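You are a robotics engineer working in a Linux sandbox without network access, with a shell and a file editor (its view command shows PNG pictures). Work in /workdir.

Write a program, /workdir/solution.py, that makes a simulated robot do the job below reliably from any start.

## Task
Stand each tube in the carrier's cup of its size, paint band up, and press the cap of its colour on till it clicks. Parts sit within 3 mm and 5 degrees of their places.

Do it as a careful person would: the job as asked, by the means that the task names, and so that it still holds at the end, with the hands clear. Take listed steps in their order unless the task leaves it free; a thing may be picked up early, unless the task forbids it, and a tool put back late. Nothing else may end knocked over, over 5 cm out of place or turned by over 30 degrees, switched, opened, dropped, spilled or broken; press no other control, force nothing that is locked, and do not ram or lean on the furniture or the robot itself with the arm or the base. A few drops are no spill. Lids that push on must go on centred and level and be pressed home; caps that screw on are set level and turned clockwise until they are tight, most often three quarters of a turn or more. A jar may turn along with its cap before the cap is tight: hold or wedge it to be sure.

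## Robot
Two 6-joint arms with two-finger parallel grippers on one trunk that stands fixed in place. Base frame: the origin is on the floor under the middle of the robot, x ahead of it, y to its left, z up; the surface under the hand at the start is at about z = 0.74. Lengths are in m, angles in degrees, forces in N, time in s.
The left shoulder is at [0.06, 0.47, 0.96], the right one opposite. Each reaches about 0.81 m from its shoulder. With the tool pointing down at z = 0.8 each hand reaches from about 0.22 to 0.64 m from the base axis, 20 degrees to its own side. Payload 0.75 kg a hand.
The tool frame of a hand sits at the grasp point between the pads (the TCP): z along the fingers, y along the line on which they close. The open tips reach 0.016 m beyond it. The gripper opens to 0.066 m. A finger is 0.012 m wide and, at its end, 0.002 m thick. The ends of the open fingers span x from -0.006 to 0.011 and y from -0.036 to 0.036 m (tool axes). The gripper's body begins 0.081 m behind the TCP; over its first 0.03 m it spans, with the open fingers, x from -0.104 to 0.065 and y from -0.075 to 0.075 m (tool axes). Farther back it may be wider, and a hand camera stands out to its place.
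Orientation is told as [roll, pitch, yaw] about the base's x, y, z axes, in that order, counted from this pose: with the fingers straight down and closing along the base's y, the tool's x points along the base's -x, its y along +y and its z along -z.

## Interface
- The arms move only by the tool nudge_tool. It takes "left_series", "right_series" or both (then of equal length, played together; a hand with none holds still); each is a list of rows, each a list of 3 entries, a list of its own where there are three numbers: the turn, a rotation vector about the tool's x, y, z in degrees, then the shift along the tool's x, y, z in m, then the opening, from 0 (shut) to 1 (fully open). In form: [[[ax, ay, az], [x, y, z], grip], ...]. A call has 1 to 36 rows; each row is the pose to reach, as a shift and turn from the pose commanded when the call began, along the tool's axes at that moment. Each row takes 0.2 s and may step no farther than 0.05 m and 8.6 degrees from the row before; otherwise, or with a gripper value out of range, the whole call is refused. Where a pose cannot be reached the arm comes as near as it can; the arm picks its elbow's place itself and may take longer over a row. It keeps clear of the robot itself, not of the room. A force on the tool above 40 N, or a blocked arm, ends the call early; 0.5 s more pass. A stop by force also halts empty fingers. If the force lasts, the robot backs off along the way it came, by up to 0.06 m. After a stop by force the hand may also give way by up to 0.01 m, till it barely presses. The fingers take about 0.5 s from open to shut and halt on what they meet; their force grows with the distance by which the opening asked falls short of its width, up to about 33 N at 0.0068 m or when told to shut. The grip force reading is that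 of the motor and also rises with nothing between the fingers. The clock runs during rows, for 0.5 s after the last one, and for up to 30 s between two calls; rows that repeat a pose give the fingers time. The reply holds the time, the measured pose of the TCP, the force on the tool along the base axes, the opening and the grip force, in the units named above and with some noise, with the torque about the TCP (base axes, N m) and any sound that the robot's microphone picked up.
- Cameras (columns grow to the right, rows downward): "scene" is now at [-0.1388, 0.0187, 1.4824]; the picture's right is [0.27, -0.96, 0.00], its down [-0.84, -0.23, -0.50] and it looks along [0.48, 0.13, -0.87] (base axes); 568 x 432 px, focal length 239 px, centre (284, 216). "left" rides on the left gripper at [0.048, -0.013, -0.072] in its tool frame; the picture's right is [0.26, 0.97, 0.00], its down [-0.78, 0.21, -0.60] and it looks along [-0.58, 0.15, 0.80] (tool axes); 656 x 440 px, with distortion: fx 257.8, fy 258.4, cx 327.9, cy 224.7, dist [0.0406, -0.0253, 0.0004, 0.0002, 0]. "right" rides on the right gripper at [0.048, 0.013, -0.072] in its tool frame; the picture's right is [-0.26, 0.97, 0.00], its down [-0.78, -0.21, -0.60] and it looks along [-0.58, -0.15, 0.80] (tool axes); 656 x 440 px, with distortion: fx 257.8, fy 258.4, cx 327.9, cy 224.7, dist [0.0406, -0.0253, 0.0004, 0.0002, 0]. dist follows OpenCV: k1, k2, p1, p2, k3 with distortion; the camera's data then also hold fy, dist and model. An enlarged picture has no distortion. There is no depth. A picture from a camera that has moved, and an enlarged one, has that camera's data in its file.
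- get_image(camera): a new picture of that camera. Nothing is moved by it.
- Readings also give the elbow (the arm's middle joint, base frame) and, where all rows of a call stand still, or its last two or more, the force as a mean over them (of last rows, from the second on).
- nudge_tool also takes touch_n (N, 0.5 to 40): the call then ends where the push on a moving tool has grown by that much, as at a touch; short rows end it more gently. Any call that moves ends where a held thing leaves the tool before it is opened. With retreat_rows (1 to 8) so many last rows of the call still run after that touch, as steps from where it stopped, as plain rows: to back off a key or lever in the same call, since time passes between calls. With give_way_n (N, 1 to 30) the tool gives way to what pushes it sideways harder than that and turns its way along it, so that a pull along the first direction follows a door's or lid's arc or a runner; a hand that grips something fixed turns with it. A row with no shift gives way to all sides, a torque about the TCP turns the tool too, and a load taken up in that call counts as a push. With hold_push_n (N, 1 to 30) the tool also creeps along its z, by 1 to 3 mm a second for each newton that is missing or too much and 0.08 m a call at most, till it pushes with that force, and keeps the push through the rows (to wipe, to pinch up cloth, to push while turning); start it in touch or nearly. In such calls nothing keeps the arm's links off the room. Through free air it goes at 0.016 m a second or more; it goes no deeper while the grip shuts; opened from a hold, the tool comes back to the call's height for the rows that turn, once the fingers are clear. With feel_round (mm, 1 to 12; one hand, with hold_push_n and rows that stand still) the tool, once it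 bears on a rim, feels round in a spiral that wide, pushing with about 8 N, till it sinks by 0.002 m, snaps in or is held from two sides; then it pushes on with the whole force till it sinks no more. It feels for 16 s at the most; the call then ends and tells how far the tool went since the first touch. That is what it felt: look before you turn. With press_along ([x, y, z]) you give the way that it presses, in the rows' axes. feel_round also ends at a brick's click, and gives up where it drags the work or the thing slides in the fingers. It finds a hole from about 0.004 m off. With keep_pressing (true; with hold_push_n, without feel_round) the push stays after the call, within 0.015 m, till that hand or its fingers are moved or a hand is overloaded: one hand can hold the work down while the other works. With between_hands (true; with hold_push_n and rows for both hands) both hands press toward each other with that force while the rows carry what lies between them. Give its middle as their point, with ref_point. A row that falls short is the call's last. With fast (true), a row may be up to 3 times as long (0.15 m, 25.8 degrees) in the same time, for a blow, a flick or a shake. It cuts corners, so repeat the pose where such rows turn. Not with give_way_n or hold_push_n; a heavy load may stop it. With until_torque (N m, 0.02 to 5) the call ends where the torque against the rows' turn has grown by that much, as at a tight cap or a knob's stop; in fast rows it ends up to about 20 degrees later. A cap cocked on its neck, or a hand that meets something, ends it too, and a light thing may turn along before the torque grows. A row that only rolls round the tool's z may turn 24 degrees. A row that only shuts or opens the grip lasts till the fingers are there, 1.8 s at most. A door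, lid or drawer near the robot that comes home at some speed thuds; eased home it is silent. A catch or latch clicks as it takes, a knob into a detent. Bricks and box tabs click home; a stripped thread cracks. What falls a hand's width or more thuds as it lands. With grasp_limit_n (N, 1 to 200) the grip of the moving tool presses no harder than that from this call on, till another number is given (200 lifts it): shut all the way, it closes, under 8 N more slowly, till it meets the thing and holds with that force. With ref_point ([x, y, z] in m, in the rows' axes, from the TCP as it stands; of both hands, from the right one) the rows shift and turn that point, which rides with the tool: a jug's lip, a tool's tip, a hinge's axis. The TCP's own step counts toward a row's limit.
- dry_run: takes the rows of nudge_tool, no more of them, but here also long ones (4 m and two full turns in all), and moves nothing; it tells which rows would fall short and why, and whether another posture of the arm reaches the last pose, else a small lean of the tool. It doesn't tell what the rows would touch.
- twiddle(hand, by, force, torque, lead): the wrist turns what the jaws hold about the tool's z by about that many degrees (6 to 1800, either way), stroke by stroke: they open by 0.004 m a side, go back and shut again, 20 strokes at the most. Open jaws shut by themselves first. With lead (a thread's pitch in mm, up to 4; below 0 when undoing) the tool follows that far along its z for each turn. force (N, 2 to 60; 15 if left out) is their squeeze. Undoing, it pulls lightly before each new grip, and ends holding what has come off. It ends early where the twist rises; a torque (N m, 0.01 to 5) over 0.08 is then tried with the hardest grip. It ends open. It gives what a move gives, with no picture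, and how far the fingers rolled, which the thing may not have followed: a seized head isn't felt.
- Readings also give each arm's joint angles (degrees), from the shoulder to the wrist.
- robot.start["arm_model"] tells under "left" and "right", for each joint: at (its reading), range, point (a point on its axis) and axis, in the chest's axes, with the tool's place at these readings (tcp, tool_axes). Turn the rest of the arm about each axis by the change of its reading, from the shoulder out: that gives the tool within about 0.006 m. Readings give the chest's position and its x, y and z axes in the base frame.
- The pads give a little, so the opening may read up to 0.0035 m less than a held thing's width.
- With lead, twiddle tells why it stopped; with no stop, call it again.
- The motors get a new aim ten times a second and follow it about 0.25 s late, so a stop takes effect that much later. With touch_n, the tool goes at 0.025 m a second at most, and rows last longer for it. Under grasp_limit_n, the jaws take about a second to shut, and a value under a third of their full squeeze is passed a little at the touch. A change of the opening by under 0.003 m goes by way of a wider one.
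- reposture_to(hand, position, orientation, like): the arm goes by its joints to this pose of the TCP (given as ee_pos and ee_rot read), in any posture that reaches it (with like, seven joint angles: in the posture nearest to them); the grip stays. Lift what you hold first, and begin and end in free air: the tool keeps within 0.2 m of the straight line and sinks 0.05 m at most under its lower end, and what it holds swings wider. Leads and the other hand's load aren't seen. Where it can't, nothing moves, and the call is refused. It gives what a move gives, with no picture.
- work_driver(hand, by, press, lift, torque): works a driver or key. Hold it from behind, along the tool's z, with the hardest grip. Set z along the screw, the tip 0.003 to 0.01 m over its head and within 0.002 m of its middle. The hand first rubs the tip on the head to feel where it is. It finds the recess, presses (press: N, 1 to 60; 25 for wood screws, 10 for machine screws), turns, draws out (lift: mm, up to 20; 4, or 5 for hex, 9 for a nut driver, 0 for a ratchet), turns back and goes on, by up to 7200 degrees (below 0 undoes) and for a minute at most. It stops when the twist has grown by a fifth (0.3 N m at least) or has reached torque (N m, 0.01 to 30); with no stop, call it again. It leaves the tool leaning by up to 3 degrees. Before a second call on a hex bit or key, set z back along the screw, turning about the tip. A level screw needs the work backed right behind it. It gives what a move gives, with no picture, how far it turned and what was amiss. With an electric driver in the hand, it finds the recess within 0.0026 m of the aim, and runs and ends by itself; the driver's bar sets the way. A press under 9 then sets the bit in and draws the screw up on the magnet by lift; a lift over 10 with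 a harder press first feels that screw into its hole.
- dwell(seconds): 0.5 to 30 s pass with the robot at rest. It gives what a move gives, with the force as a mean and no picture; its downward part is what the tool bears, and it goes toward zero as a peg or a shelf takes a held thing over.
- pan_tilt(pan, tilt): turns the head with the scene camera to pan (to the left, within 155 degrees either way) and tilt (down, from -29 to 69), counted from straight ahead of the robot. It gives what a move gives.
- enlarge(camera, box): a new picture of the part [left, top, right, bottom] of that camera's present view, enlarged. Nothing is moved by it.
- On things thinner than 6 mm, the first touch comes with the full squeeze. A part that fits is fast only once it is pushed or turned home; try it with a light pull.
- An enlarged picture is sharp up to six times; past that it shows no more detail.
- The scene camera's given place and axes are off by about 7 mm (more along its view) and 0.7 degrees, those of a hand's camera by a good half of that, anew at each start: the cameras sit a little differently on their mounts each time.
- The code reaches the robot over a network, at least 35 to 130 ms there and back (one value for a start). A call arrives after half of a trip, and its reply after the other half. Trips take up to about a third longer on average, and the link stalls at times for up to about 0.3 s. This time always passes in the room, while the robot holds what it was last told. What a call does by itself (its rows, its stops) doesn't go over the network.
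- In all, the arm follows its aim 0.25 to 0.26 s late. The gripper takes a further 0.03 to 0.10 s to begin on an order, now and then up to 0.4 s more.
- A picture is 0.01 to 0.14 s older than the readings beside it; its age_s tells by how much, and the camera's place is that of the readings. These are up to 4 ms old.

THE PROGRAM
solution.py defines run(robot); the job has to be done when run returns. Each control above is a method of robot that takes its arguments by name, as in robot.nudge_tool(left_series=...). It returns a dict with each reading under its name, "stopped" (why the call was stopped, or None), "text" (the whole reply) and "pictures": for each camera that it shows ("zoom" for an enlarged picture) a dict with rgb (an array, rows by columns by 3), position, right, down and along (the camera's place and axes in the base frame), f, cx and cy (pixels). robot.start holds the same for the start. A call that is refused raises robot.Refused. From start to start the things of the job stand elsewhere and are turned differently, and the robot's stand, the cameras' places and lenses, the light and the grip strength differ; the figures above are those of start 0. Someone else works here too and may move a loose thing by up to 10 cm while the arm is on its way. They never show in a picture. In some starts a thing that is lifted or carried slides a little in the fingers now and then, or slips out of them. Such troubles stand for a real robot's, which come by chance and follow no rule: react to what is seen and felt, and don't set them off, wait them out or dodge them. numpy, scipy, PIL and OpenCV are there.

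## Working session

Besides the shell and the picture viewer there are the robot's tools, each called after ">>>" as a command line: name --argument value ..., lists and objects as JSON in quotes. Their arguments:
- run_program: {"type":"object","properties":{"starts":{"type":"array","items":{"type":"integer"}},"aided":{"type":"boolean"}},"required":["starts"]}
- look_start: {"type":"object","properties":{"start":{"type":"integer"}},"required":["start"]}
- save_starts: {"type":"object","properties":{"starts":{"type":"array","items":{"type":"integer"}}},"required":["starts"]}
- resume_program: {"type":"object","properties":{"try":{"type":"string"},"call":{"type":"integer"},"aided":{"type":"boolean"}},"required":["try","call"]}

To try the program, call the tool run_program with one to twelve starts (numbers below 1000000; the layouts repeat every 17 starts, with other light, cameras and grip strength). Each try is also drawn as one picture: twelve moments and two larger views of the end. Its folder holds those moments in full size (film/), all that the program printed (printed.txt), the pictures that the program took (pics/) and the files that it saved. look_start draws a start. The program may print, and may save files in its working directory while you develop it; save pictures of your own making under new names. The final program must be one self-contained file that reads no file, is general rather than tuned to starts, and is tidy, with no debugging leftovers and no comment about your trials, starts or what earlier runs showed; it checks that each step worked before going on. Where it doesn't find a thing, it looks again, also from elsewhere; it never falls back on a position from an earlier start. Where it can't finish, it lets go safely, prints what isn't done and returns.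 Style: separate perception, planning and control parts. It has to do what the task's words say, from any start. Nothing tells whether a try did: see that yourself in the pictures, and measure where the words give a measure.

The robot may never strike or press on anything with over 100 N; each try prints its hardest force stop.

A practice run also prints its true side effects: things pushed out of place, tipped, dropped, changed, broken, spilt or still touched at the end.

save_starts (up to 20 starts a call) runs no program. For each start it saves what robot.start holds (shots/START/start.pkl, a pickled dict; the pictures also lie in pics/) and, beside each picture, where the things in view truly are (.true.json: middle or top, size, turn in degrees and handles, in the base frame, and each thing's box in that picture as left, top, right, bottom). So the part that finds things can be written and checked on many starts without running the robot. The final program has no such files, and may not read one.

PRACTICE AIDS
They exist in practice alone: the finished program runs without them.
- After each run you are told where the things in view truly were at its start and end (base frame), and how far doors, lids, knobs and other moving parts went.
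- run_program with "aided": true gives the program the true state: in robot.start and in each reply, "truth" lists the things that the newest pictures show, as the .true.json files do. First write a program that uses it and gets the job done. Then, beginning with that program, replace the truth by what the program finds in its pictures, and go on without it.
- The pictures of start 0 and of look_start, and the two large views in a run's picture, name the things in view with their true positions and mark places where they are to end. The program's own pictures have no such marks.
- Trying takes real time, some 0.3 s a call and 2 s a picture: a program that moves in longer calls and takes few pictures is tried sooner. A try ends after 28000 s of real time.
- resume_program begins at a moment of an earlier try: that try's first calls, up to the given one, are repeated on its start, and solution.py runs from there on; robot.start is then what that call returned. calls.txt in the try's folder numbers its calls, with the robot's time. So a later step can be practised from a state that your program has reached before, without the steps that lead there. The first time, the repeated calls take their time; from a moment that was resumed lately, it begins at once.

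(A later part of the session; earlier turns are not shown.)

```bash
cd /workdir/dev; ls; ls ../runs | tail -20; cat ../runs/047_start195/out.txt | head -150
```

```text
a.txt
an7.py
an_share.py
an_slide.py
an_steps.py
an_tau.py
an_x1.py
an_x2.py
an_x3.py
b.txt
base_a.txt
base_b.txt
build.py
cal.pkl
clean_v1.py
clean_v2.py
clean_v3.py
core.py
core_old.py
dbg.py
dbg2.py
drop.py
e1.py
e10.py
e11.py
e12.py
e13.py
e14.py
e2.py
e3.py
e4.py
e5.py
e6.py
e7.py
e8.py
e9.py
e_new.py
ed.py
ends.png
ends.py
exp_common.py
exp_fine.py
fake.py
far.py
fit.sh
fit0.py
kin.py
land.pkl
ld.py
m.png
m1.png
m86.png
m87.png
mem.py
mk.sh
mont.py
new_a.txt
new_b.txt
off.py
r1.py
replay.py
res.py
s82.png
sh.sh
src
src_v1
src_v2
src_v3
src_v4
src_v5
src_v6
src_v7
src_v8
src_v9
stop_survey.py
t1.py
t10.py
t11.py
t12.py
t13.py
t14.py
t14a.txt
t14b.txt
t15.py
t16.py
t17.py
t18.py
t19.py
t2.py
t20.py
t21.py
t22.py
t23.py
t3.py
t30.py
t31.py
t32.py
t33.py
t34.py
t35.py
t36.py
t37.py
t38.py
t39.py
t39a.txt
t39b.txt
t4.py
t40.py
t41.py
t42.py
t43.py
t43a.txt
t43b.txt
t44.py
t45.py
t46.py
t47.py
t48.py
t49.py
t5.py
t50.py
t51.py
t52.py
t53.py
t54.py
t6.py
t7.py
t8.py
t9.py
vis0.py
x1.py
044_start175
045_start176
045_start177
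045_start178
045_start179
045_start180
045_start181
045_start182
045_start183
045_start184
045_start185
045_start186
045_start187
046_start178
046_start188
046_start193
047_start188
047_start190
047_start194
047_start195
0 [0s cpu 0] work
0 [0s cpu 0] take_stock
0 [0s cpu 0] back_off left
0 [0s cpu 0] back_off right
0 [0s cpu 0] survey
   search carrier True [564.05   5.16 740.02] err [0.4  5.68 0.02] tilt 0/0.1
     15 scene carrier found n 479 share 0.82 sur 0.6 innov [-1.    0.04  1.01] err [0.84 5.57 0.02] tilt 0/0.1
   search yellow tube True [394.83 350.44 764.16] err [ 4.83  8.44 -1.84] tilt 90/90.1
     19 scene yellow tube found n 212 share 0.83 sur 0.5 innov [ 1.7   1.14 -2.37] err [ 5.22  8.96 -2.64] tilt 90/90.2
   search red tube True [394.91 221.77 767.12] err [ 4.91  7.77 -2.88] tilt 90/90.0
     19 scene red tube found n 236 share 0.87 sur 0.5 innov [ 1.12  0.47 -1.54] err [ 5.25  7.97 -3.45] tilt 90/90.0
   search blue tube True [397.99 415.82 770.99] err [ 7.99  9.82 -2.01] tilt 90/89.4
     19 scene blue tube found n 260 share 0.90 sur 0.4 innov [ 1.27  0.98 -1.69] err [ 8.27 10.15 -2.49] tilt 90/89.3
   search green tube True [397.48 286.14 774.82] err [ 7.48  8.14 -2.18] tilt 90/89.9
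     19 scene green tube found n 284 share 0.89 sur 0.3 innov [ 0.4   0.23 -0.55] err [ 7.61  8.23 -2.38] tilt 90/90.0
   search yellow cap True [ 494.31 -134.4   750.3 ] err [0.31 4.6  0.3 ] tilt 0/0.0
     13 scene yellow cap found n 58 share 0.93 sur 0.1 innov [ 0.04  0.   -0.06] err [0.32 4.58 0.3 ] tilt 0/0.0
   search red cap True [ 270.27 -112.78  750.3 ] err [-0.73  7.22  0.3 ] tilt 0/0.0
     20 scene red cap found n 65 share 0.97 sur 0.1 innov [ 0.01  0.01 -0.01] err [-0.73  7.21  0.3 ] tilt 0/0.1
   search blue cap True [371.34 -80.9  750.3 ] err [0.34 6.1  0.3 ] tilt 0/0.0
     17 scene blue cap found n 73 share 0.99 sur 0.1 innov [ 0.01  0.02 -0.  ] err [0.35 6.09 0.3 ] tilt 0/0.1
   search green cap True [315.29  31.98 750.3 ] err [2.29 6.98 0.3 ] tilt 0/0.1
     29 scene green cap found n 82 share 1.00 sur 0.1 innov [-0.04  0.    0.08] err [2.29 6.97 0.3 ] tilt 0/0.1
31 [33s cpu 12] calibrate left
     36 left carrier found n 258 share 0.98 sur 2.1 innov [  7.07 -11.24   4.02] err [3.68 4.61 0.05] tilt 0/0.1
     36 left red tube found n 93 share 0.88 sur 1.7 innov [-3.04  0.6   3.66] err [ 4.65  7.63 -0.36] tilt 90/90.1
     36 left green tube hidden n 42 share 0.88 sur 0.7 innov [-0.93 -0.43  0.35] err [ 6.55  8.78 -1.93] tilt 90/89.9
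     36 left green cap found n 45 share 0.89 sur 1.4 innov [ 0.61 -0.28 -1.16] err [2.01 7.13 0.17] tilt 0/0.1
     40 left carrier found n 332 share 0.97 sur 1.0 innov [ 0.46 -0.17 -1.42] err [3.18 5.23 0.15] tilt 0/0.1
     40 left red tube found n 200 share 0.85 sur 1.2 innov [-0.41 -0.8  -0.27] err [2.3  7.94 0.22] tilt 90/90.2
     40 left yellow cap found n 57 share 0.98 sur 1.8 innov [ 0.88 -0.09 -1.44] err [1.32 5.46 0.06] tilt 0/0.0
     40 left blue cap found n 74 share 1.00 sur 0.9 innov [ 0.33 -0.12 -0.3 ] err [0.19 6.07 0.17] tilt 0/0.1
     49 left carrier found n 190 share 0.97 sur 2.2 innov [-1.56  3.64 -3.35] err [2.55 5.56 0.37] tilt 0/0.1
     49 left yellow tube found n 152 share 0.71 sur 1.1 innov [-1.61 -0.41  0.58] err [ 1.66  8.66 -1.06] tilt 90/90.0
     49 left red tube found n 167 share 0.88 sur 1.5 innov [ 0.03 -0.56 -0.05] err [ 0.76  6.74 -0.12] tilt 90/90.3
     49 left blue tube found n 132 share 0.81 sur 0.9 innov [-1.3  -0.86  1.81] err [ 1.27  9.08 -0.82] tilt 90/89.5
     49 left green tube found n 273 share 0.72 sur 1.5 innov [-0.81 -0.43  1.36] err [ 0.95  7.44 -0.45] tilt 90/90.2
     49 left yellow cap found n 30 share 0.93 sur 1.0 innov [0.05 0.01 0.52] err [1.95 4.82 0.17] tilt 0/0.0
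     61 left carrier found n 444 share 0.88 sur 1.7 innov [1.62 3.3  1.86] err [2.05 6.52 0.34] tilt 0/0.1
     61 left red tube found n 143 share 0.91 sur 1.5 innov [-0.43 -0.04 -0.25] err [-0.7   7.29 -0.11] tilt 90/90.2
     61 left green tube hidden n 47 share 0.91 sur 1.2 innov [-0.42 -0.91  0.13] err [-0.63  7.95 -0.43] tilt 90/90.2
     61 left yellow cap found n 58 share 0.98 sur 1.1 innov [ 0.28 -0.24  0.38] err [1.97 5.76 0.23] tilt 0/0.0
     61 left green cap found n 82 share 1.00 sur 1.0 innov [ 0.24 -0.56 -0.42] err [0.03 5.49 0.12] tilt 0/0.0
     69 left carrier found n 364 share 0.90 sur 1.4 innov [ 1.25 -0.78  1.92] err [1.69 7.22 0.29] tilt 0/0.1
     69 left yellow tube found n 105 share 0.87 sur 1.1 innov [-0.93 -0.53  0.14] err [-2.11  8.66 -0.06] tilt 90/90.0
     69 left red tube found n 200 share 0.91 sur 0.9 innov [ 0.02  0.21 -0.3 ] err [-1.58  7.67 -0.35] tilt 90/90.1
     69 left green tube found n 182 share 0.87 sur 1.3 innov [-0.17 -0.09 -0.25] err [-2.21  7.99 -0.08] tilt 90/90.2
   left off [ 0.43 -0.16  0.18 -3.29  0.36 -2.24] sd [0.21 0.32 0.33 0.14 0.13 0.42] flex [0.   0.01 0.07 0.33 0.05 0.  ]
      mount [ 0.05 -0.36 -5.39 -0.08 -0.16 -0.05] sd [0.56 0.52 0.73 0.1  0.25 0.32]
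   right off [0. 0. 0. 0. 0. 0.] sd [0.8 0.6 0.6 2.3 1.6 2.6] flex [0. 0. 0. 0. 0. 0.]
      mount [0. 0. 0. 0. 0. 0.] sd [3.5 3.5 8.  0.4 0.4 0.4]
69 [59s cpu 13] calibrate right
     76 right carrier found n 424 share 0.98 sur 2.7 innov [3.83 9.4  5.39] err [0.29 5.87 0.3 ] tilt 0/0.1
     76 right yellow cap found n 58 share 0.86 sur 1.3 innov [ 0.19  0.71 -1.48] err [-0.29  4.74  0.28] tilt 0/0.1
     76 right blue cap found n 29 share 0.72 sur 0.8 innov [ 0.09  0.22 -0.1 ] err [-1.57  4.41  0.14] tilt 0/0.1
     76 right green cap found n 43 share 1.00 sur 0.9 innov [ 0.21  0.17 -0.56] err [-1.86  4.88  0.04] tilt 0/0.0
     80 right carrier found n 386 share 0.89 sur 2.7 innov [ 0.97 -6.97  0.9 ] err [-1.85  3.62  0.36] tilt 0/0.1
     80 right yellow cap found n 58 share 0.91 sur 0.9 innov [-0.21  0.2  -0.4 ] err [-2.71  3.06  0.29] tilt 0/0.1
     80 right blue cap found n 73 share 0.73 sur 1.1 innov [ 0.19 -0.33 -0.28] err [-4.29  2.93  0.12] tilt 0/0.1
     88 right carrier found n 404 share 0.85 sur 1.6 innov [-1.1   6.03  5.09] err [-3.24  2.58  0.4 ] tilt 0/0.1
     88 right red tube found n 105 share 0.88 sur 0.4 innov [ 0.04 -0.06  0.39] err [-4.21  4.56 -0.23] tilt 90/90.1
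     88 right blue tube found n 76 share 0.96 sur 0.1 innov [ 0.01 -0.02  0.08] err [-3.59  6.41  0.07] tilt 90/89.5
     88 right green tube found n 85 share 0.86 sur 0.5 innov [ 0.03  0.06 -0.19] err [-4.11  4.92  0.04] tilt 90/90.2
     88 right yellow cap found n 58 share 0.84 sur 0.9 innov [ 0.24 -0.09 -0.18] err [-4.46  2.11  0.24] tilt 0/0.1
     88 right blue cap found n 74 share 0.89 sur 0.6 innov [ 0.13  0.23 -0.12] err [-5.36  2.62  0.14] tilt 0/0.1
     88 right green cap found n 50 share 1.00 sur 0.4 innov [ 0.05  0.12 -0.05] err [-4.79  3.39 -0.01] tilt 0/0.0
     98 right carrier found n 382 share 0.87 sur 1.8 innov [-1.89  1.23  1.61] err [-3.28  2.46  0.45] tilt 0/0.1
     98 right red tube hidden n 42 share 0.69 sur 1.5 innov [-0.08  0.06  0.94] err [-4.16  4.34 -0.19] tilt 90/90.1
     98 right yellow cap found n 58 share 0.97 sur 0.6 innov [-0.27 -0.03 -0.08] err [-4.31  1.94  0.2 ] tilt 0/0.1
     98 right blue cap found n 58 share 0.95 sur 0.7 innov [-0.28  0.24  0.09] err [-5.57  2.41  0.11] tilt 0/0.1
     106 right carrier found n 487 share 0.89 sur 1.8 innov [-0.61 -1.5   0.53] err [-3.62  1.93  0.49] tilt 0/0.1
     106 right yellow tube found n 96 share 0.84 sur 0.7 innov [ 0.25  0.11 -0.57] err [-3.82  5.    0.24] tilt 90/90.0
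     106 right red tube found n 204 share 0.72 sur 0.6 innov [-0.13 -0.1  -0.1 ] err [-4.33  3.77 -0.15] tilt 90/90.0
     106 right blue tube found n 220 share 0.87 sur 1.1 innov [-0.09 -0.19  0.57] err [-3.36  5.38  0.26] tilt 90/89.5
     106 right green tube found n 232 share 0.80 sur 0.4 innov [ 0.05  0.03 -0.21] err [-3.92  3.97  0.09] tilt 90/90.2
     106 right blue cap found n 74 share 0.73 sur 0.8 innov [-0.1   0.19  0.01] err [-5.79  1.79  0.06] tilt 0/0.1
   left off [ 1.15 -0.12  0.14 -3.34  0.39 -2.19] sd [0.11 0.31 0.32 0.14 0.12 0.42] flex [0.   0.   0.05 0.33 0.07 0.  ]
      mount [-0.12 -0.43 -5.06 -0.07 -0.12 -0.02] sd [0.54 0.5  0.67 0.1  0.25 0.32]
   right off [-0.58  0.21 -0.16  0.98  2.54  1.4 ] sd [0.1  0.34 0.36 0.13 0.13 0.42] flex [ 0.   -0.03 -0.06  0.14 -0.01  0.  ]
      mount [-0.11  1.31 -0.84  0.51 -0.17 -0.09] sd [0.53 0.52 0.77 0.1  0.25 0.32]
106 [87s cpu 14] note_rack
106 [92s cpu 18] fetch yellow tube
106 [93s cpu 18] pick yellow tube 
110 [97s cpu 18] grasp yellow tube  
     120 left yellow tube found n 188 share 0.76 sur 2.3 innov [ 0.02 -2.58  0.72] err [-3.12  3.44  0.1 ] tilt 90/90.0
      step 121 miss [ 0.28 -0.22  0.49] turn [-0.13 -0.24 -0.41] F [1.0, 0.1, 2.0]
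     123 left yellow tube found n 184 share 0.75 sur 0.6 innov [0.02 0.06 0.29] err [-3.09  3.37  0.14] tilt 90/90.0
      step 124 miss [-0.32 -0.73  0.4 ] turn [-0.13  0.23 -0.1 ] F [-0.3, -0.2, 1.8]
     126 left yellow tube found n 177 share 0.79 sur 1.7 innov [ 0.01 -0.3   0.48] err [-3.02  3.01  0.11] tilt 90/90.0
      step 127 miss [ 0.79  0.1  -0.1 ] turn [-0.12 -0.21  0.46] F [0.5, 0.2, 1.5]
     132 left yellow tube found n 88 share 0.95 sur 1.3 innov [-0.31  0.54  1.02] err [-2.69  2.24 -0.  ] tilt 91/90.1
   ## no far place
132 [122s cpu 27] put_away left yellow tube
132 [129s cpu 32] set_down yellow tube 
     144 left yellow tube found n 86 share 0.98 sur 1.4 innov [-0.02 -0.34  0.47] err [-2.77  1.9   1.27] tilt 91/90.6
     147 left yellow tube found n 84 share 0.90 sur 1.2 innov [ 0.14 -0.1   0.04] err [-2.49  1.92  0.6 ] tilt 90/90.3
     150 left yellow tube found n 86 share 0.99 sur 0.8 innov [-0.06 -0.07  0.03] err [-2.77  2.2   0.47] tilt 90/90.2
151 [164s cpu 32] let_go left yellow tube   
      poor 156 left yellow tube seen 1.00 share 0.56 surprise 3.4
      poor 156 left yellow tube seen 1.00 share 0.47 surprise 1.4
     156 left yellow tube missing WIDE n 188 share 0.47 sur 1.4 innov [ 1.79 -5.61 -6.16] err [-4.  7.  7.] tilt 90/90.0
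     157 scene yellow tube found n 116 share 0.84 sur 2.3 innov [-2.77 -6.32 -1.29] err [-6.61  1.25  5.74] tilt 90/90.0
157 [170s cpu 32] advance yellow tube
157 [170s cpu 32] fetch yellow tube
157 [171s cpu 33] pick yellow tube 
157 [171s cpu 33] grasp yellow tube  
     161 left yellow tube found n 188 share 0.86 sur 3.0 innov [ 4.64  1.63 -5.53] err [-3.86  1.85  1.48] tilt 90/89.8
      step 162 miss [ 0.13 -0.55  0.66] turn [-0.18 -0.01 -0.11] F [0.3, -1.3, 1.4]
     164 left yellow tube found n 184 share 0.88 sur 0.5 innov [ 0.26 -0.01 -0.14] err [-3.73  1.85  1.28] tilt 90/89.9
      step 165 miss [ 1.07 -0.71  1.26] turn [-0.27 -0.36  0.04] F [-3.1, 1.2, 0.8]
     167 left yellow tube found n 184 share 0.90 sur 1.1 innov [0.38 0.17 0.21] err [-3.59  1.82  1.13] tilt 90/89.9
      step 168 miss [ 0.04 -0.45  2.61] turn [-0.2  -0.15 -0.14] F [-6.1, 4.5, 6.3]
     173 left yellow tube found n 104 share 0.97 sur 0.9 innov [ 0.59 -0.31  0.38] err [-3.38  1.35  1.3 ] tilt 90/89.7
173 [187s cpu 33] advance yellow tube
173 [187s cpu 33] deliver left yellow tube
173 [187s cpu 33] hand_over left yellow tube 
     181 left yellow tube found n 103 share 0.81 sur 1.1 innov [-0.28  0.02 -1.43] err [-4.1   3.1   0.19] tilt 0/0.2
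181 [200s cpu 33] grasp yellow tube  
     189 right yellow tube found n 121 share 0.88 sur 1.3 innov [-0.84 -1.2   0.66] err [-4.04  2.35  0.62] tilt 0/0.3
      step 190 miss [-0.48 -1.32 -1.29] turn [-0.3   0.13 -0.13] F [-0.3, -2.9, -0.3]
     192 right yellow tube found n 120 share 0.87 sur 0.9 innov [-0.39 -0.53  0.05] err [-4.2   2.26  1.06] tilt 0/0.4
      step 193 miss [ 0.72 -1.19 -0.37] turn [-0.05 -0.11 -0.04] F [-1.6, -2.9, 0.3]
     195 right yellow tube found n 117 share 0.84 sur 1.1 innov [-0.11 -0.59  0.14] err [-4.4   2.18  1.49] tilt 0/0.4
      step 196 miss [ 0.21  0.1  -0.18] turn [-0.01 -0.06  0.08] F [-0.8, -3.6, 0.6]
     202 right yellow tube found n 79 share 0.93 sur 1.2 innov [-0.73 -0.72 -0.2 ] err [-4.77  1.6   1.75] tilt 0/1.5
202 [233s cpu 34] advance yellow tube
202 [233s cpu 34] deliver right yellow tube
202 [233s cpu 34] stand yellow tube 
202 [233s cpu 34] mate yellow tube 
202 [233s cpu 34] take_places yellow tube 
   ## heard 209 thud
   ## STOP 210 reposture_to stopped (right hand): the held thing left the tool; the commanded pose is now the measured one
210 [245s cpu 34] note yellow tube the right arm was stopped: stopped (right hand): the held thing left the tool; the commanded pose is now the measured one
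210 [245s cpu 34] take_stock
210 [245s cpu 34] back_off left
210 [245s cpu 34] back_off right
213 [247s cpu 34] survey
     222 scene carrier found n 480 share 0.81 sur 0.9 innov [-1.5  -0.    1.55] err [-2.66  0.22  0.56] tilt 0/0.1
   search yellow tube False  
     226 scene red tube found n 236 share 0.92 sur 0.8 innov [ 0.98  0.19 -0.96] err [-3.02  2.18 -0.37] tilt 90/90.0
     227 scene blue tube found n 260 share 0.85 sur 0.5 innov [ 0.4   0.33 -0.46] err [-2.12  3.53 -0.03] tilt 90/89.5
     226 scene green tube found n 284 share 0.89 sur 0.7 innov [ 0.18  0.17 -0.3 ] err [-2.77  2.44 -0.15] tilt 90/90.1
      poor 222 scene yellow cap seen 1.00 share 0.34 surprise 0.3
     222 scene yellow cap found WIDE n 58 share 0.95 sur 0.7 innov [-4.35 -5.22 -0.29] err [-3.96  0.22  0.06] tilt 0/0.1
     228 scene red cap found n 65 share 0.98 sur 0.2 innov [0.27 0.42 0.06] err [-5.64  1.27  0.3 ] tilt 0/0.0
     229 scene blue cap found n 73 share 0.97 sur 0.1 innov [-0.16  0.06  0.31] err [-4.67  0.84  0.02] tilt 0/0.1
     230 scene green cap found n 82 share 0.89 sur 0.4 innov [ 0.2  -0.07 -0.29] err [-3.86  1.56 -0.15] tilt 0/0.0
   search yellow tube False  
   search yellow tube False  
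242 [272s cpu 36] overlook left 
```

```bash
cd /workdir/dev; cat far.py; wc -l src/*.py; diff -r src src_v9 | head -300
```

```text
# practice only: push tubes out to the limit of reach before they are fetched
FAR = dict(done=[])
def _fresh(self, r, robot): FAR.update(done=[])
wrap(Job, '__init__', after=_fresh)
def clear(it, pose, way, s, g):
    held = it.planner.chains[s].pose(it.stance(s, g, pose).q) @ g
    return max((it.planner.stance(s, it.part, g, shifted(held, k * way), it.obstacles) for k in (0.5, 0.75, 1)), key=lambda o: o.cost)
def _far(self, part):
    if not isinstance(part, Tube) or part.name in FAR['done'] or len(FAR['done']) >= 2: return
    FAR['done'].append(part.name); b = self.belief; sh = b.chains['left'].shoulder
    self.fetch(part); side = b.parent[part]; it = Itinerary(self.planner, part); opts = []
    for bearing in np.arange(-40, 0, 5) * DEG:
        for skew in (0, 20 * DEG, -20 * DEG):
            rad = np.array([np.cos(bearing), np.sin(bearing), 0]); ax = rotation(0, 0, skew) @ rad
            end = np.r_[(sh + (0.773 - 0.004 * abs(skew) / (20 * DEG)) * rad)[:2], TABLE + 0.017]
            for d in (0.16, 0.2):
                room = it.obstacles.gap(rod(end - (d + 0.07) * ax, end + 0.07 * ax, 0.02, 0.02))
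                for flip in (0, np.pi):
                    rest = lying(end - d * ax, bearing + skew + flip); st = it.stance(side, b.local[part], rest)
                    if room > 0.04 and st.cost < 8: opts.append((st.cost + (abs(skew) == 0) * (len(FAR['done']) == 2) * 5 + bearing, st, d * ax, 1 if flip else -1))
    for c, st, way, e in sorted(opts, key=lambda o: o[0]):
        pose = b.chains[side].pose(st.q) @ st.grip
        if it.picking(pose, odd_grips(part, pose, [e * 0.055]), lambda s, g: clear(it, pose, way, s, g)).cost < np.inf: break
    else: say('   ## no far place'); return self.put_away(side, part)
    self.skills.set_down(part, st); it = Itinerary(self.planner, part); pose = b.pose(part)
    st = it.picking(pose, odd_grips(part, pose, [e * 0.055]), lambda s, g: clear(it, pose, way, s, g))
    self.skills.pull(part, possible(st, 'push'), way)
    say('   ## FAR', part.name, b.pose(part)[:3, 3] * 1000, length((b.pose(part)[:3, 3] - sh)[:2]))
    FAR['force'] = part
    raise Setback('practice: pushed far')
wrap(Job, 'advance', before=_far)

_first = Itinerary.first_step
def _first_step(self, way=(0, 0, 0)):
    return NO_STANCE if FAR.get('force') is self.part and not np.any(way) else _first(self, way)
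Itinerary.first_step = _first_step
def _pulled(self, *a): FAR['force'] = None
wrap(Skills, 'pull', before=_pulled)
def _no_pull(self, r): 
    if r[1] is None: say('   ## no pull'); FAR['force'] = None
wrap(Itinerary, 'pulling', after=_no_pull)
   449 src/a_base.py
   180 src/b_belief.py
   188 src/c_vision.py
   363 src/d_eyes.py
   518 src/e_plan.py
   158 src/f_control.py
   313 src/g_skills.py
   204 src/h_job.py
  2373 total
diff -r src/e_plan.py src_v9/e_plan.py
50c50
< def odd_grips(part, pose, heights=(-0.04, -0.02, 0, 0.02, 0.04)):
---
> def odd_grips(part, pose):
53c53
<         depth = max(0.002, TABLE + 0.02 - pose[2, 3])
---
>         depth, heights = max(0.002, TABLE + 0.02 - pose[2, 3]), (-0.04, -0.02, 0, 0.02, 0.04)
483,485c483,485
<     def first_step(self, way=(0, 0, 0)):
<         """The stance in which to pick the part where it lies, or so far from there."""
<         pose = shifted(self.layout[self.part], way)
---
>     def first_step(self):
>         """The stance in which to pick the part where it lies."""
>         pose = self.layout[self.part]
490,509d489
< 
<     def drawing(self, way, side, grip):
<         """The stance at the part as it lies, if the hand can go along the way from there."""
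<         tool = self.planner.chains[side].pose(self.stance(side, grip, self.layout[self.part]).q)
<         return self.planner.stance(side, self.part, grip, tool @ grip, self.obstacles,
<                                    way / Planner.LIFT)
< 
<     def pulling(self):
<         """A stance at a lying tube's end, and a way along its axis to where it can be picked."""
<         tube, pose = self.part, self.layout[self.part]
<         ends = (1, -1) if isinstance(tube, Tube) and abs(pose[2, 2]) < 0.15 else ()
<         for distance, end in itertools.product((0.1, 0.07, 0.04), ends):
<             tip = carry(pose, end * tube.half * UP)
<             way = end * distance * pose[:3, 2] * (1, 1, 0)
<             if self.obstacles.gap(rod(tip + way / 2, tip + way, tube.radius, tube.radius)) > 0.02:
<                 stance = self.picking(pose, odd_grips(tube, pose, [end * (tube.half - 0.01)]),
<                                       functools.partial(self.drawing, way))
<                 if stance.cost < np.inf and self.first_step(way).cost < np.inf:
<                     return stance, way
<         return NO_STANCE, None
diff -r src/g_skills.py src_v9/g_skills.py
133,139d132
<     def pull(self, tube, stance, way):
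<         """Take a lying tube by its end and draw it along the table."""
<         self.park(OTHER[stance.side])
<         self.grasp(tube, stance, UP)
<         self.shift(stance.side, way + 0.003 * UP)
<         self.let_go(stance.side, tube, None, self.belief.pose(tube), spreads(5, 5, 3, 2, 2, 3))
< 
diff -r src/h_job.py src_v9/h_job.py
111d110
<         """Pick a part; where that seems impossible, look closer or pull it nearer."""
116,120c115
<         if stance.cost < np.inf:
<             self.skills.pick(part, stance)
<         else:
<             stance, way = Itinerary(self.planner, part).pulling()
<             self.skills.pull(part, possible(stance, "take the %s to its place" % part.name), way)
---
>         self.skills.pick(part, possible(stance, "take the %s to its place" % part.name))
```

```bash
cd /workdir/dev; sed -n 150,420p ../runs/047_start195/out.txt | cut -c1-200 | grep -v "red tube found\|blue tube found\|blue cap found\|red cap found\|green cap found\|carrier found"
```

```text
242 [272s cpu 36] overlook left 
   search yellow tube True [724.55 429.38 752.53] err [245.55 531.38   2.53] tilt 90/90.2
     247 left yellow tube found n 97 share 0.71 sur 0.3 innov [-2.21 -0.95  1.52] err [244.15 530.76   2.86] tilt 90/90.1
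247 [284s cpu 43] advance yellow tube
247 [284s cpu 43] fetch yellow tube
247 [284s cpu 43] pick yellow tube 
247 [284s cpu 43] grasp yellow tube  
      poor 254 left yellow tube seen 1.00 share 0.71 surprise 3.5
     254 left yellow tube found WIDE n 184 share 0.75 sur 2.5 innov [14.49  9.29 14.88] err [254.49 540.99   8.63] tilt 90/90.3
      step 255 miss [-0.9   0.41 -0.49] turn [0.09 0.22 0.07] F [-7.8, -1.3, 1.3]
     257 left yellow tube found n 177 share 0.76 sur 2.1 innov [1.07 0.36 0.96] err [255.86 541.66   8.88] tilt 90/90.0
      step 258 miss [-0.22  0.79 -0.09] turn [-0.25  0.3   0.37] F [-7.9, -0.8, 1.9]
     260 left yellow tube found n 180 share 0.73 sur 1.8 innov [-0.66 -0.09 -0.92] err [254.29 540.91   8.56] tilt 90/90.0
      step 261 miss [1.14 1.06 0.88] turn [ 0.02 -0.27 -0.02] F [2.1, 0.6, 1.5]
262 [303s cpu 44] note yellow tube the left hand doesn't hold the yellow tube
262 [303s cpu 44] take_stock
262 [303s cpu 44] back_off left
265 [307s cpu 44] back_off right
265 [307s cpu 44] survey
      poor 274 scene yellow tube seen 1.00 share 0.47 surprise 0.8
      poor 274 scene yellow tube seen 1.00 share 0.54 surprise 2.3
     274 scene yellow tube missing WIDE n 188 share 0.54 sur 2.3 innov [-11.32  -6.66   9.6 ] err [254.29 540.93   8.56] tilt 90/90.0
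   search yellow tube False  
     278 scene green tube found n 284 share 0.88 sur 0.6 innov [ 0.19  0.16 -0.31] err [-2.78  2.36 -0.17] tilt 90/90.1
     273 scene yellow cap found n 58 share 0.97 sur 0.3 innov [ 0.03  0.06 -0.19] err [-4.36 -0.25 -0.01] tilt 0/0.2
   search yellow tube False  
   search yellow tube False  
294 [330s cpu 45] overlook left 
   search yellow tube False  
299 [338s cpu 49] overlook left 
   search yellow tube False  
302 [346s cpu 53] overlook left 
   search yellow tube False  
306 [354s cpu 55] overlook left 
   search yellow tube True [692.85 453.74 773.17] err [213.85 555.74  23.17] tilt 90/89.8
     311 left yellow tube found n 104 share 0.96 sur 0.3 innov [-1.38  0.12  0.87] err [211.8  555.83  24.55] tilt 90/89.8
311 [368s cpu 64] advance yellow tube
311 [368s cpu 64] fetch yellow tube
311 [369s cpu 64] pick yellow tube 
311 [369s cpu 64] grasp yellow tube  
      poor 321 left yellow tube seen 0.77 share 0.26 surprise 5.3
      poor 321 left yellow tube seen 0.74 share 0.21 surprise 3.2
     321 left yellow tube missing WIDE n 140 share 0.21 sur 3.2 innov [37.83 11.2  -3.75] err [211.8  555.83  24.55] tilt 90/89.8
   search yellow tube False  
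322 [386s cpu 68] note yellow tube the yellow tube isn't seen where it was
322 [386s cpu 68] take_stock
322 [386s cpu 68] back_off left
322 [386s cpu 68] back_off right
322 [386s cpu 68] survey
   search yellow tube False  
     337 scene green tube found n 284 share 0.87 sur 0.6 innov [ 0.21  0.14 -0.28] err [-2.8   2.3  -0.18] tilt 90/90.1
     333 scene yellow cap found n 58 share 0.97 sur 0.3 innov [-0.27  0.04  0.2 ] err [-4.62 -0.26  0.24] tilt 0/0.3
   search yellow tube False  
   search yellow tube False  
353 [408s cpu 69] overlook left 
   search yellow tube False  
358 [417s cpu 73] overlook left 
   search yellow tube False  
361 [429s cpu 80] overlook left 
   search yellow tube True [747.62 407.89 745.58] err [268.62 509.89  -4.42] tilt 90/89.9
     365 left yellow tube found n 126 share 0.88 sur 0.3 innov [ 0.34  0.1  -0.43] err [269.15 509.43  -4.63] tilt 90/90.0
365 [443s cpu 86] fetch red tube
365 [443s cpu 86] pick red tube 
365 [443s cpu 86] grasp red tube  
      step 371 miss [ 0.31 -0.18  1.45] turn [ 0.1  -0.    0.33] F [0.1, -0.3, 1.1]
      step 374 miss [ 0.28 -0.21  0.43] turn [0.05 0.07 0.02] F [0.2, -0.6, 1.8]
      step 377 miss [ 0.66 -0.45  0.31] turn [-0.06 -0.31 -0.21] F [1.3, -0.1, 1.2]
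   ## no far place
382 [468s cpu 91] put_away left red tube
382 [473s cpu 96] set_down red tube 
392 [493s cpu 97] let_go left red tube   
398 [498s cpu 97] advance red tube
398 [498s cpu 97] fetch red tube
398 [498s cpu 97] pick red tube 
398 [498s cpu 97] grasp red tube  
      step 403 miss [ 0.32 -0.92  0.86] turn [-0.22 -0.17  0.16] F [0.4, 0.1, 1.1]
      step 406 miss [ 0.06 -0.5   1.18] turn [-0.22 -0.1   0.02] F [0.0, -0.3, 0.5]
      step 409 miss [-0.77  0.48 -0.6 ] turn [0.14 0.15 0.26] F [-3.4, 3.1, 1.9]
414 [513s cpu 97] advance red tube
414 [513s cpu 97] deliver left red tube
414 [513s cpu 97] stand red tube 
414 [513s cpu 97] mate red tube 
414 [513s cpu 97] take_places red tube 
      poor 427 scene carrier seen 0.75 share 0.82 surprise 7.1
   => offset [-0.58 -0.98 32.02] sd [1.03 1.99 1.97] lean 0.2 local [11.39 -0.23  9.16] slant 71.6 F [-3.8, 2.2, -0.2] w 24.6
427 [531s cpu 98] hover left red tube 
      runup 430 miss [-1.68 -1.4  -2.82] dq [ 0.    2.19 -0.22  3.6  -0.36 -4.09] q [ 34.42  56.55  60.99 -77.52 -28.58  65.87]
   => offset [-1.67 -1.03  6.9 ] sd [0.2  0.28 0.29] lean 0.4 local [11.33 -0.23  9.15] slant 71.6 F [-4.6, 2.7, 1.4] w 24.6
      runup 436 miss [-0.86 -0.26 -0.86] dq [ 0.    2.24 -0.32  3.45 -0.39 -3.93] q [ 34.41  57.22  60.92 -76.55 -28.89  64.67]
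      runup 439 miss [-0.09 -0.02  0.26] dq [ 0.    2.25 -0.33  3.42 -0.39 -3.9 ] q [ 34.39  57.37  60.84 -76.53 -28.99  64.59]
   => offset [0.13 0.38 3.18] sd [0.17 0.23 0.24] lean 0.2 local [11.59 -0.24  9.01] slant 71.7 F [-6.0, 2.5, 1.7] w 24.6
442 [547s cpu 99] enter left red tube 
      sunk 443 red tube to -6.0 [-0.7   0.18 -6.15] F [-4.5, 2.6, 1.3]
   => offset [-0.66 -0.13 -6.27] sd [0.15 0.2  0.25] lean 0.2 local [11.53 -0.11  8.91] slant 71.6 F [-4.4, 2.9, 0.8] w 24.6
      sunk 450 red tube to -35.0 [ -0.19   0.26 -35.15] F [-5.1, 3.6, 0.7]
   => offset [ -0.02   0.11 -35.1 ] sd [0.15 0.15 0.21] lean 0.2 local [12.09 -0.3   9.07] slant 71.7 F [-4.8, 2.7, 1.2] w 24.6
454 [559s cpu 99] let_go left red tube carrier  
460 [564s cpu 99] advance red cap
460 [564s cpu 99] fetch red cap
460 [565s cpu 100] pick red cap 
465 [569s cpu 100] grasp red cap  
      step 473 miss [-1.34 -0.63  0.57] turn [0.06 0.06 0.16] F [-3.3, -1.2, 1.4]
      step 476 miss [-0.99 -0.55  0.17] turn [-0.14  0.07 -0.09] F [-2.8, -2.6, 1.5]
      step 479 miss [0.04 0.41 0.1 ] turn [-0.24 -0.13 -0.11] F [-3.3, -2.3, 2.3]
484 [587s cpu 100] advance red cap
484 [587s cpu 100] deliver right red cap
484 [587s cpu 100] press_on red cap 
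484 [587s cpu 100] mate red cap 
484 [587s cpu 100] take_places red cap 
   => offset [-0.88  2.77 30.15] sd [0.34 0.27 0.27] lean 0.7 local [ 4.07  0.24 11.55] slant 46.2 F [1.3, 0.1, 0.9] w 29.7
501 [609s cpu 101] hover right red cap 
      runup 504 miss [-0.8   1.69  0.78] dq [ 0.01  1.15  1.74 -0.47 -2.88  0.55] q [41.03 47.6  56.04 -5.9  30.28  8.52]
      poor 506 left red cap seen 0.79 share 0.44 surprise 0.5
     506 left red cap hidden n 52 share 0.44 sur 0.5 innov [-0.29  0.17  0.35] err [-2.86 -0.39  0.88] tilt 2/1.1
   => offset [-0.69  2.21 11.18] sd [0.39 0.38 0.36] lean 1.1 local [ 4.16  0.32 11.51] slant 45.5 F [0.4, 0.4, 1.3] w 29.7
      runup 510 miss [ 0.1  -0.69  0.77] dq [ 0.01  1.17  1.7  -0.43 -2.85  0.51] q [40.98 48.37 55.37 -5.51 30.92  8.2 ]
      runup 513 miss [-0.2   0.27  0.04] dq [ 0.01  1.18  1.67 -0.41 -2.84  0.49] q [40.95 48.42 55.46 -5.3  30.76  7.9 ]
      poor 515 left red cap seen 0.79 share 0.44 surprise 0.7
     515 left red cap hidden n 52 share 0.44 sur 0.7 innov [0.17 0.39 0.  ] err [-3.88 -0.06  1.23] tilt 3/0.4
   => offset [-0.72  0.37  3.56] sd [0.43 0.44 0.43] lean 0.4 local [ 4.18  0.32 10.74] slant 45.5 F [1.0, 0.6, 1.3] w 29.7
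      runup 519 miss [-0.03  0.46 -0.15] dq [ 0.01  1.18  1.67 -0.39 -2.84  0.46] q [40.9  48.58 55.27 -5.01 30.75  7.65]
      poor 521 left red cap seen 0.79 share 0.44 surprise 0.9
     521 left red cap hidden n 52 share 0.44 sur 0.9 innov [ 0.27  0.44 -0.17] err [-4.11  0.01  1.5 ] tilt 4/0.4
   => offset [-0.02  0.46  2.85] sd [0.45 0.46 0.44] lean 0.4 local [ 4.3   0.34 10.78] slant 45.3 F [0.6, 0.8, 1.0] w 29.7
522 [631s cpu 102] enter right red cap 
      sunk 523 red cap to -6.0 [ 1.15  1.15 -0.56] F [0.7, -0.6, 4.2]
      poor 526 left red cap seen 0.79 share 0.62 surprise 1.9
     526 left red cap hidden n 52 share 0.62 sur 1.9 innov [-0.19  0.23 -0.69] err [-3.22  0.24  1.42] tilt 3/0.8
   => offset [ 0.88  0.66 -4.22] sd [0.55 0.58 0.46] lean 0.8 local [ 6.69  0.43 12.17] slant 45.4 F [1.8, -0.5, 1.1] w 29.7
      sunk 528 red cap to -15.5 [ -0.22  -0.57 -17.67] F [0.2, -0.2, 3.1]
   => offset [  0.33   0.17 -15.76] sd [0.22 0.18 0.19] lean 0.1 local [ 4.09  0.61 10.94] slant 45.9 F [1.3, 0.4, 2.6] w 29.7
532 [642s cpu 102] press right red cap  0
   ## heard 533 snap
534 [647s cpu 102] let_go right red cap red tube  
540 [651s cpu 102] advance blue tube
540 [651s cpu 102] fetch blue tube
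540 [651s cpu 102] pick blue tube 
543 [654s cpu 102] grasp blue tube  
      step 555 miss [-0.31 -0.35  0.01] turn [-0.11  0.11  0.18] F [1.7, -0.3, 0.3]
      step 558 miss [ 0.13 -0.27  0.25] turn [-0.2   0.08 -0.11] F [0.0, 0.2, 2.3]
      step 561 miss [0.63 0.33 0.61] turn [-0.04 -0.15 -0.18] F [0.7, 0.9, 1.7]
566 [673s cpu 103] advance blue tube
566 [673s cpu 103] deliver left blue tube
566 [673s cpu 103] stand blue tube 
566 [673s cpu 103] mate blue tube 
566 [673s cpu 103] take_places blue tube 
   => offset [ -3.36  -5.83 106.2 ] sd [0.25 0.44 0.4 ] lean 3.1 local [14.56 -0.17  3.79] slant 69.1 F [-2.0, 1.0, -2.1] w 27.3
581 [693s cpu 103] hover left blue tube 
      runup 584 miss [-0.57 -0.99  0.52] dq [ 0.    2.28 -0.05  2.77 -0.34 -3.54] q [ 33.35  47.6   77.31 -79.89 -38.73  59.89]
   => offset [-0.38 -0.92 10.46] sd [0.14 0.19 0.22] lean 0.2 local [14.35 -0.08  3.49] slant 69.0 F [-4.5, 2.9, 0.1] w 27.3
      runup 590 miss [-0.21 -0.01  0.62] dq [ 0.    2.31 -0.13  2.68 -0.34 -3.44] q [ 33.3   48.47  76.91 -79.73 -39.07  59.36]
   => offset [-0.2   0.11  4.27] sd [0.13 0.17 0.2 ] lean 0.1 local [14.56 -0.24  3.69] slant 69.0 F [-4.4, 2.2, -0.2] w 27.3
593 [706s cpu 104] enter left blue tube 
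      sunk 594 blue tube to -6.0 [-0.72  0.16 -6.2 ] F [-4.8, 3.4, 0.3]
   => offset [-0.43 -0.29 -6.02] sd [0.12 0.15 0.22] lean 0.1 local [14.74 -0.1   3.79] slant 68.9 F [-4.4, 2.4, -0.2] w 27.3
      sunk 601 blue tube to -35.0 [ -0.43  -0.95 -35.65] F [-3.9, 2.7, -0.3]
```

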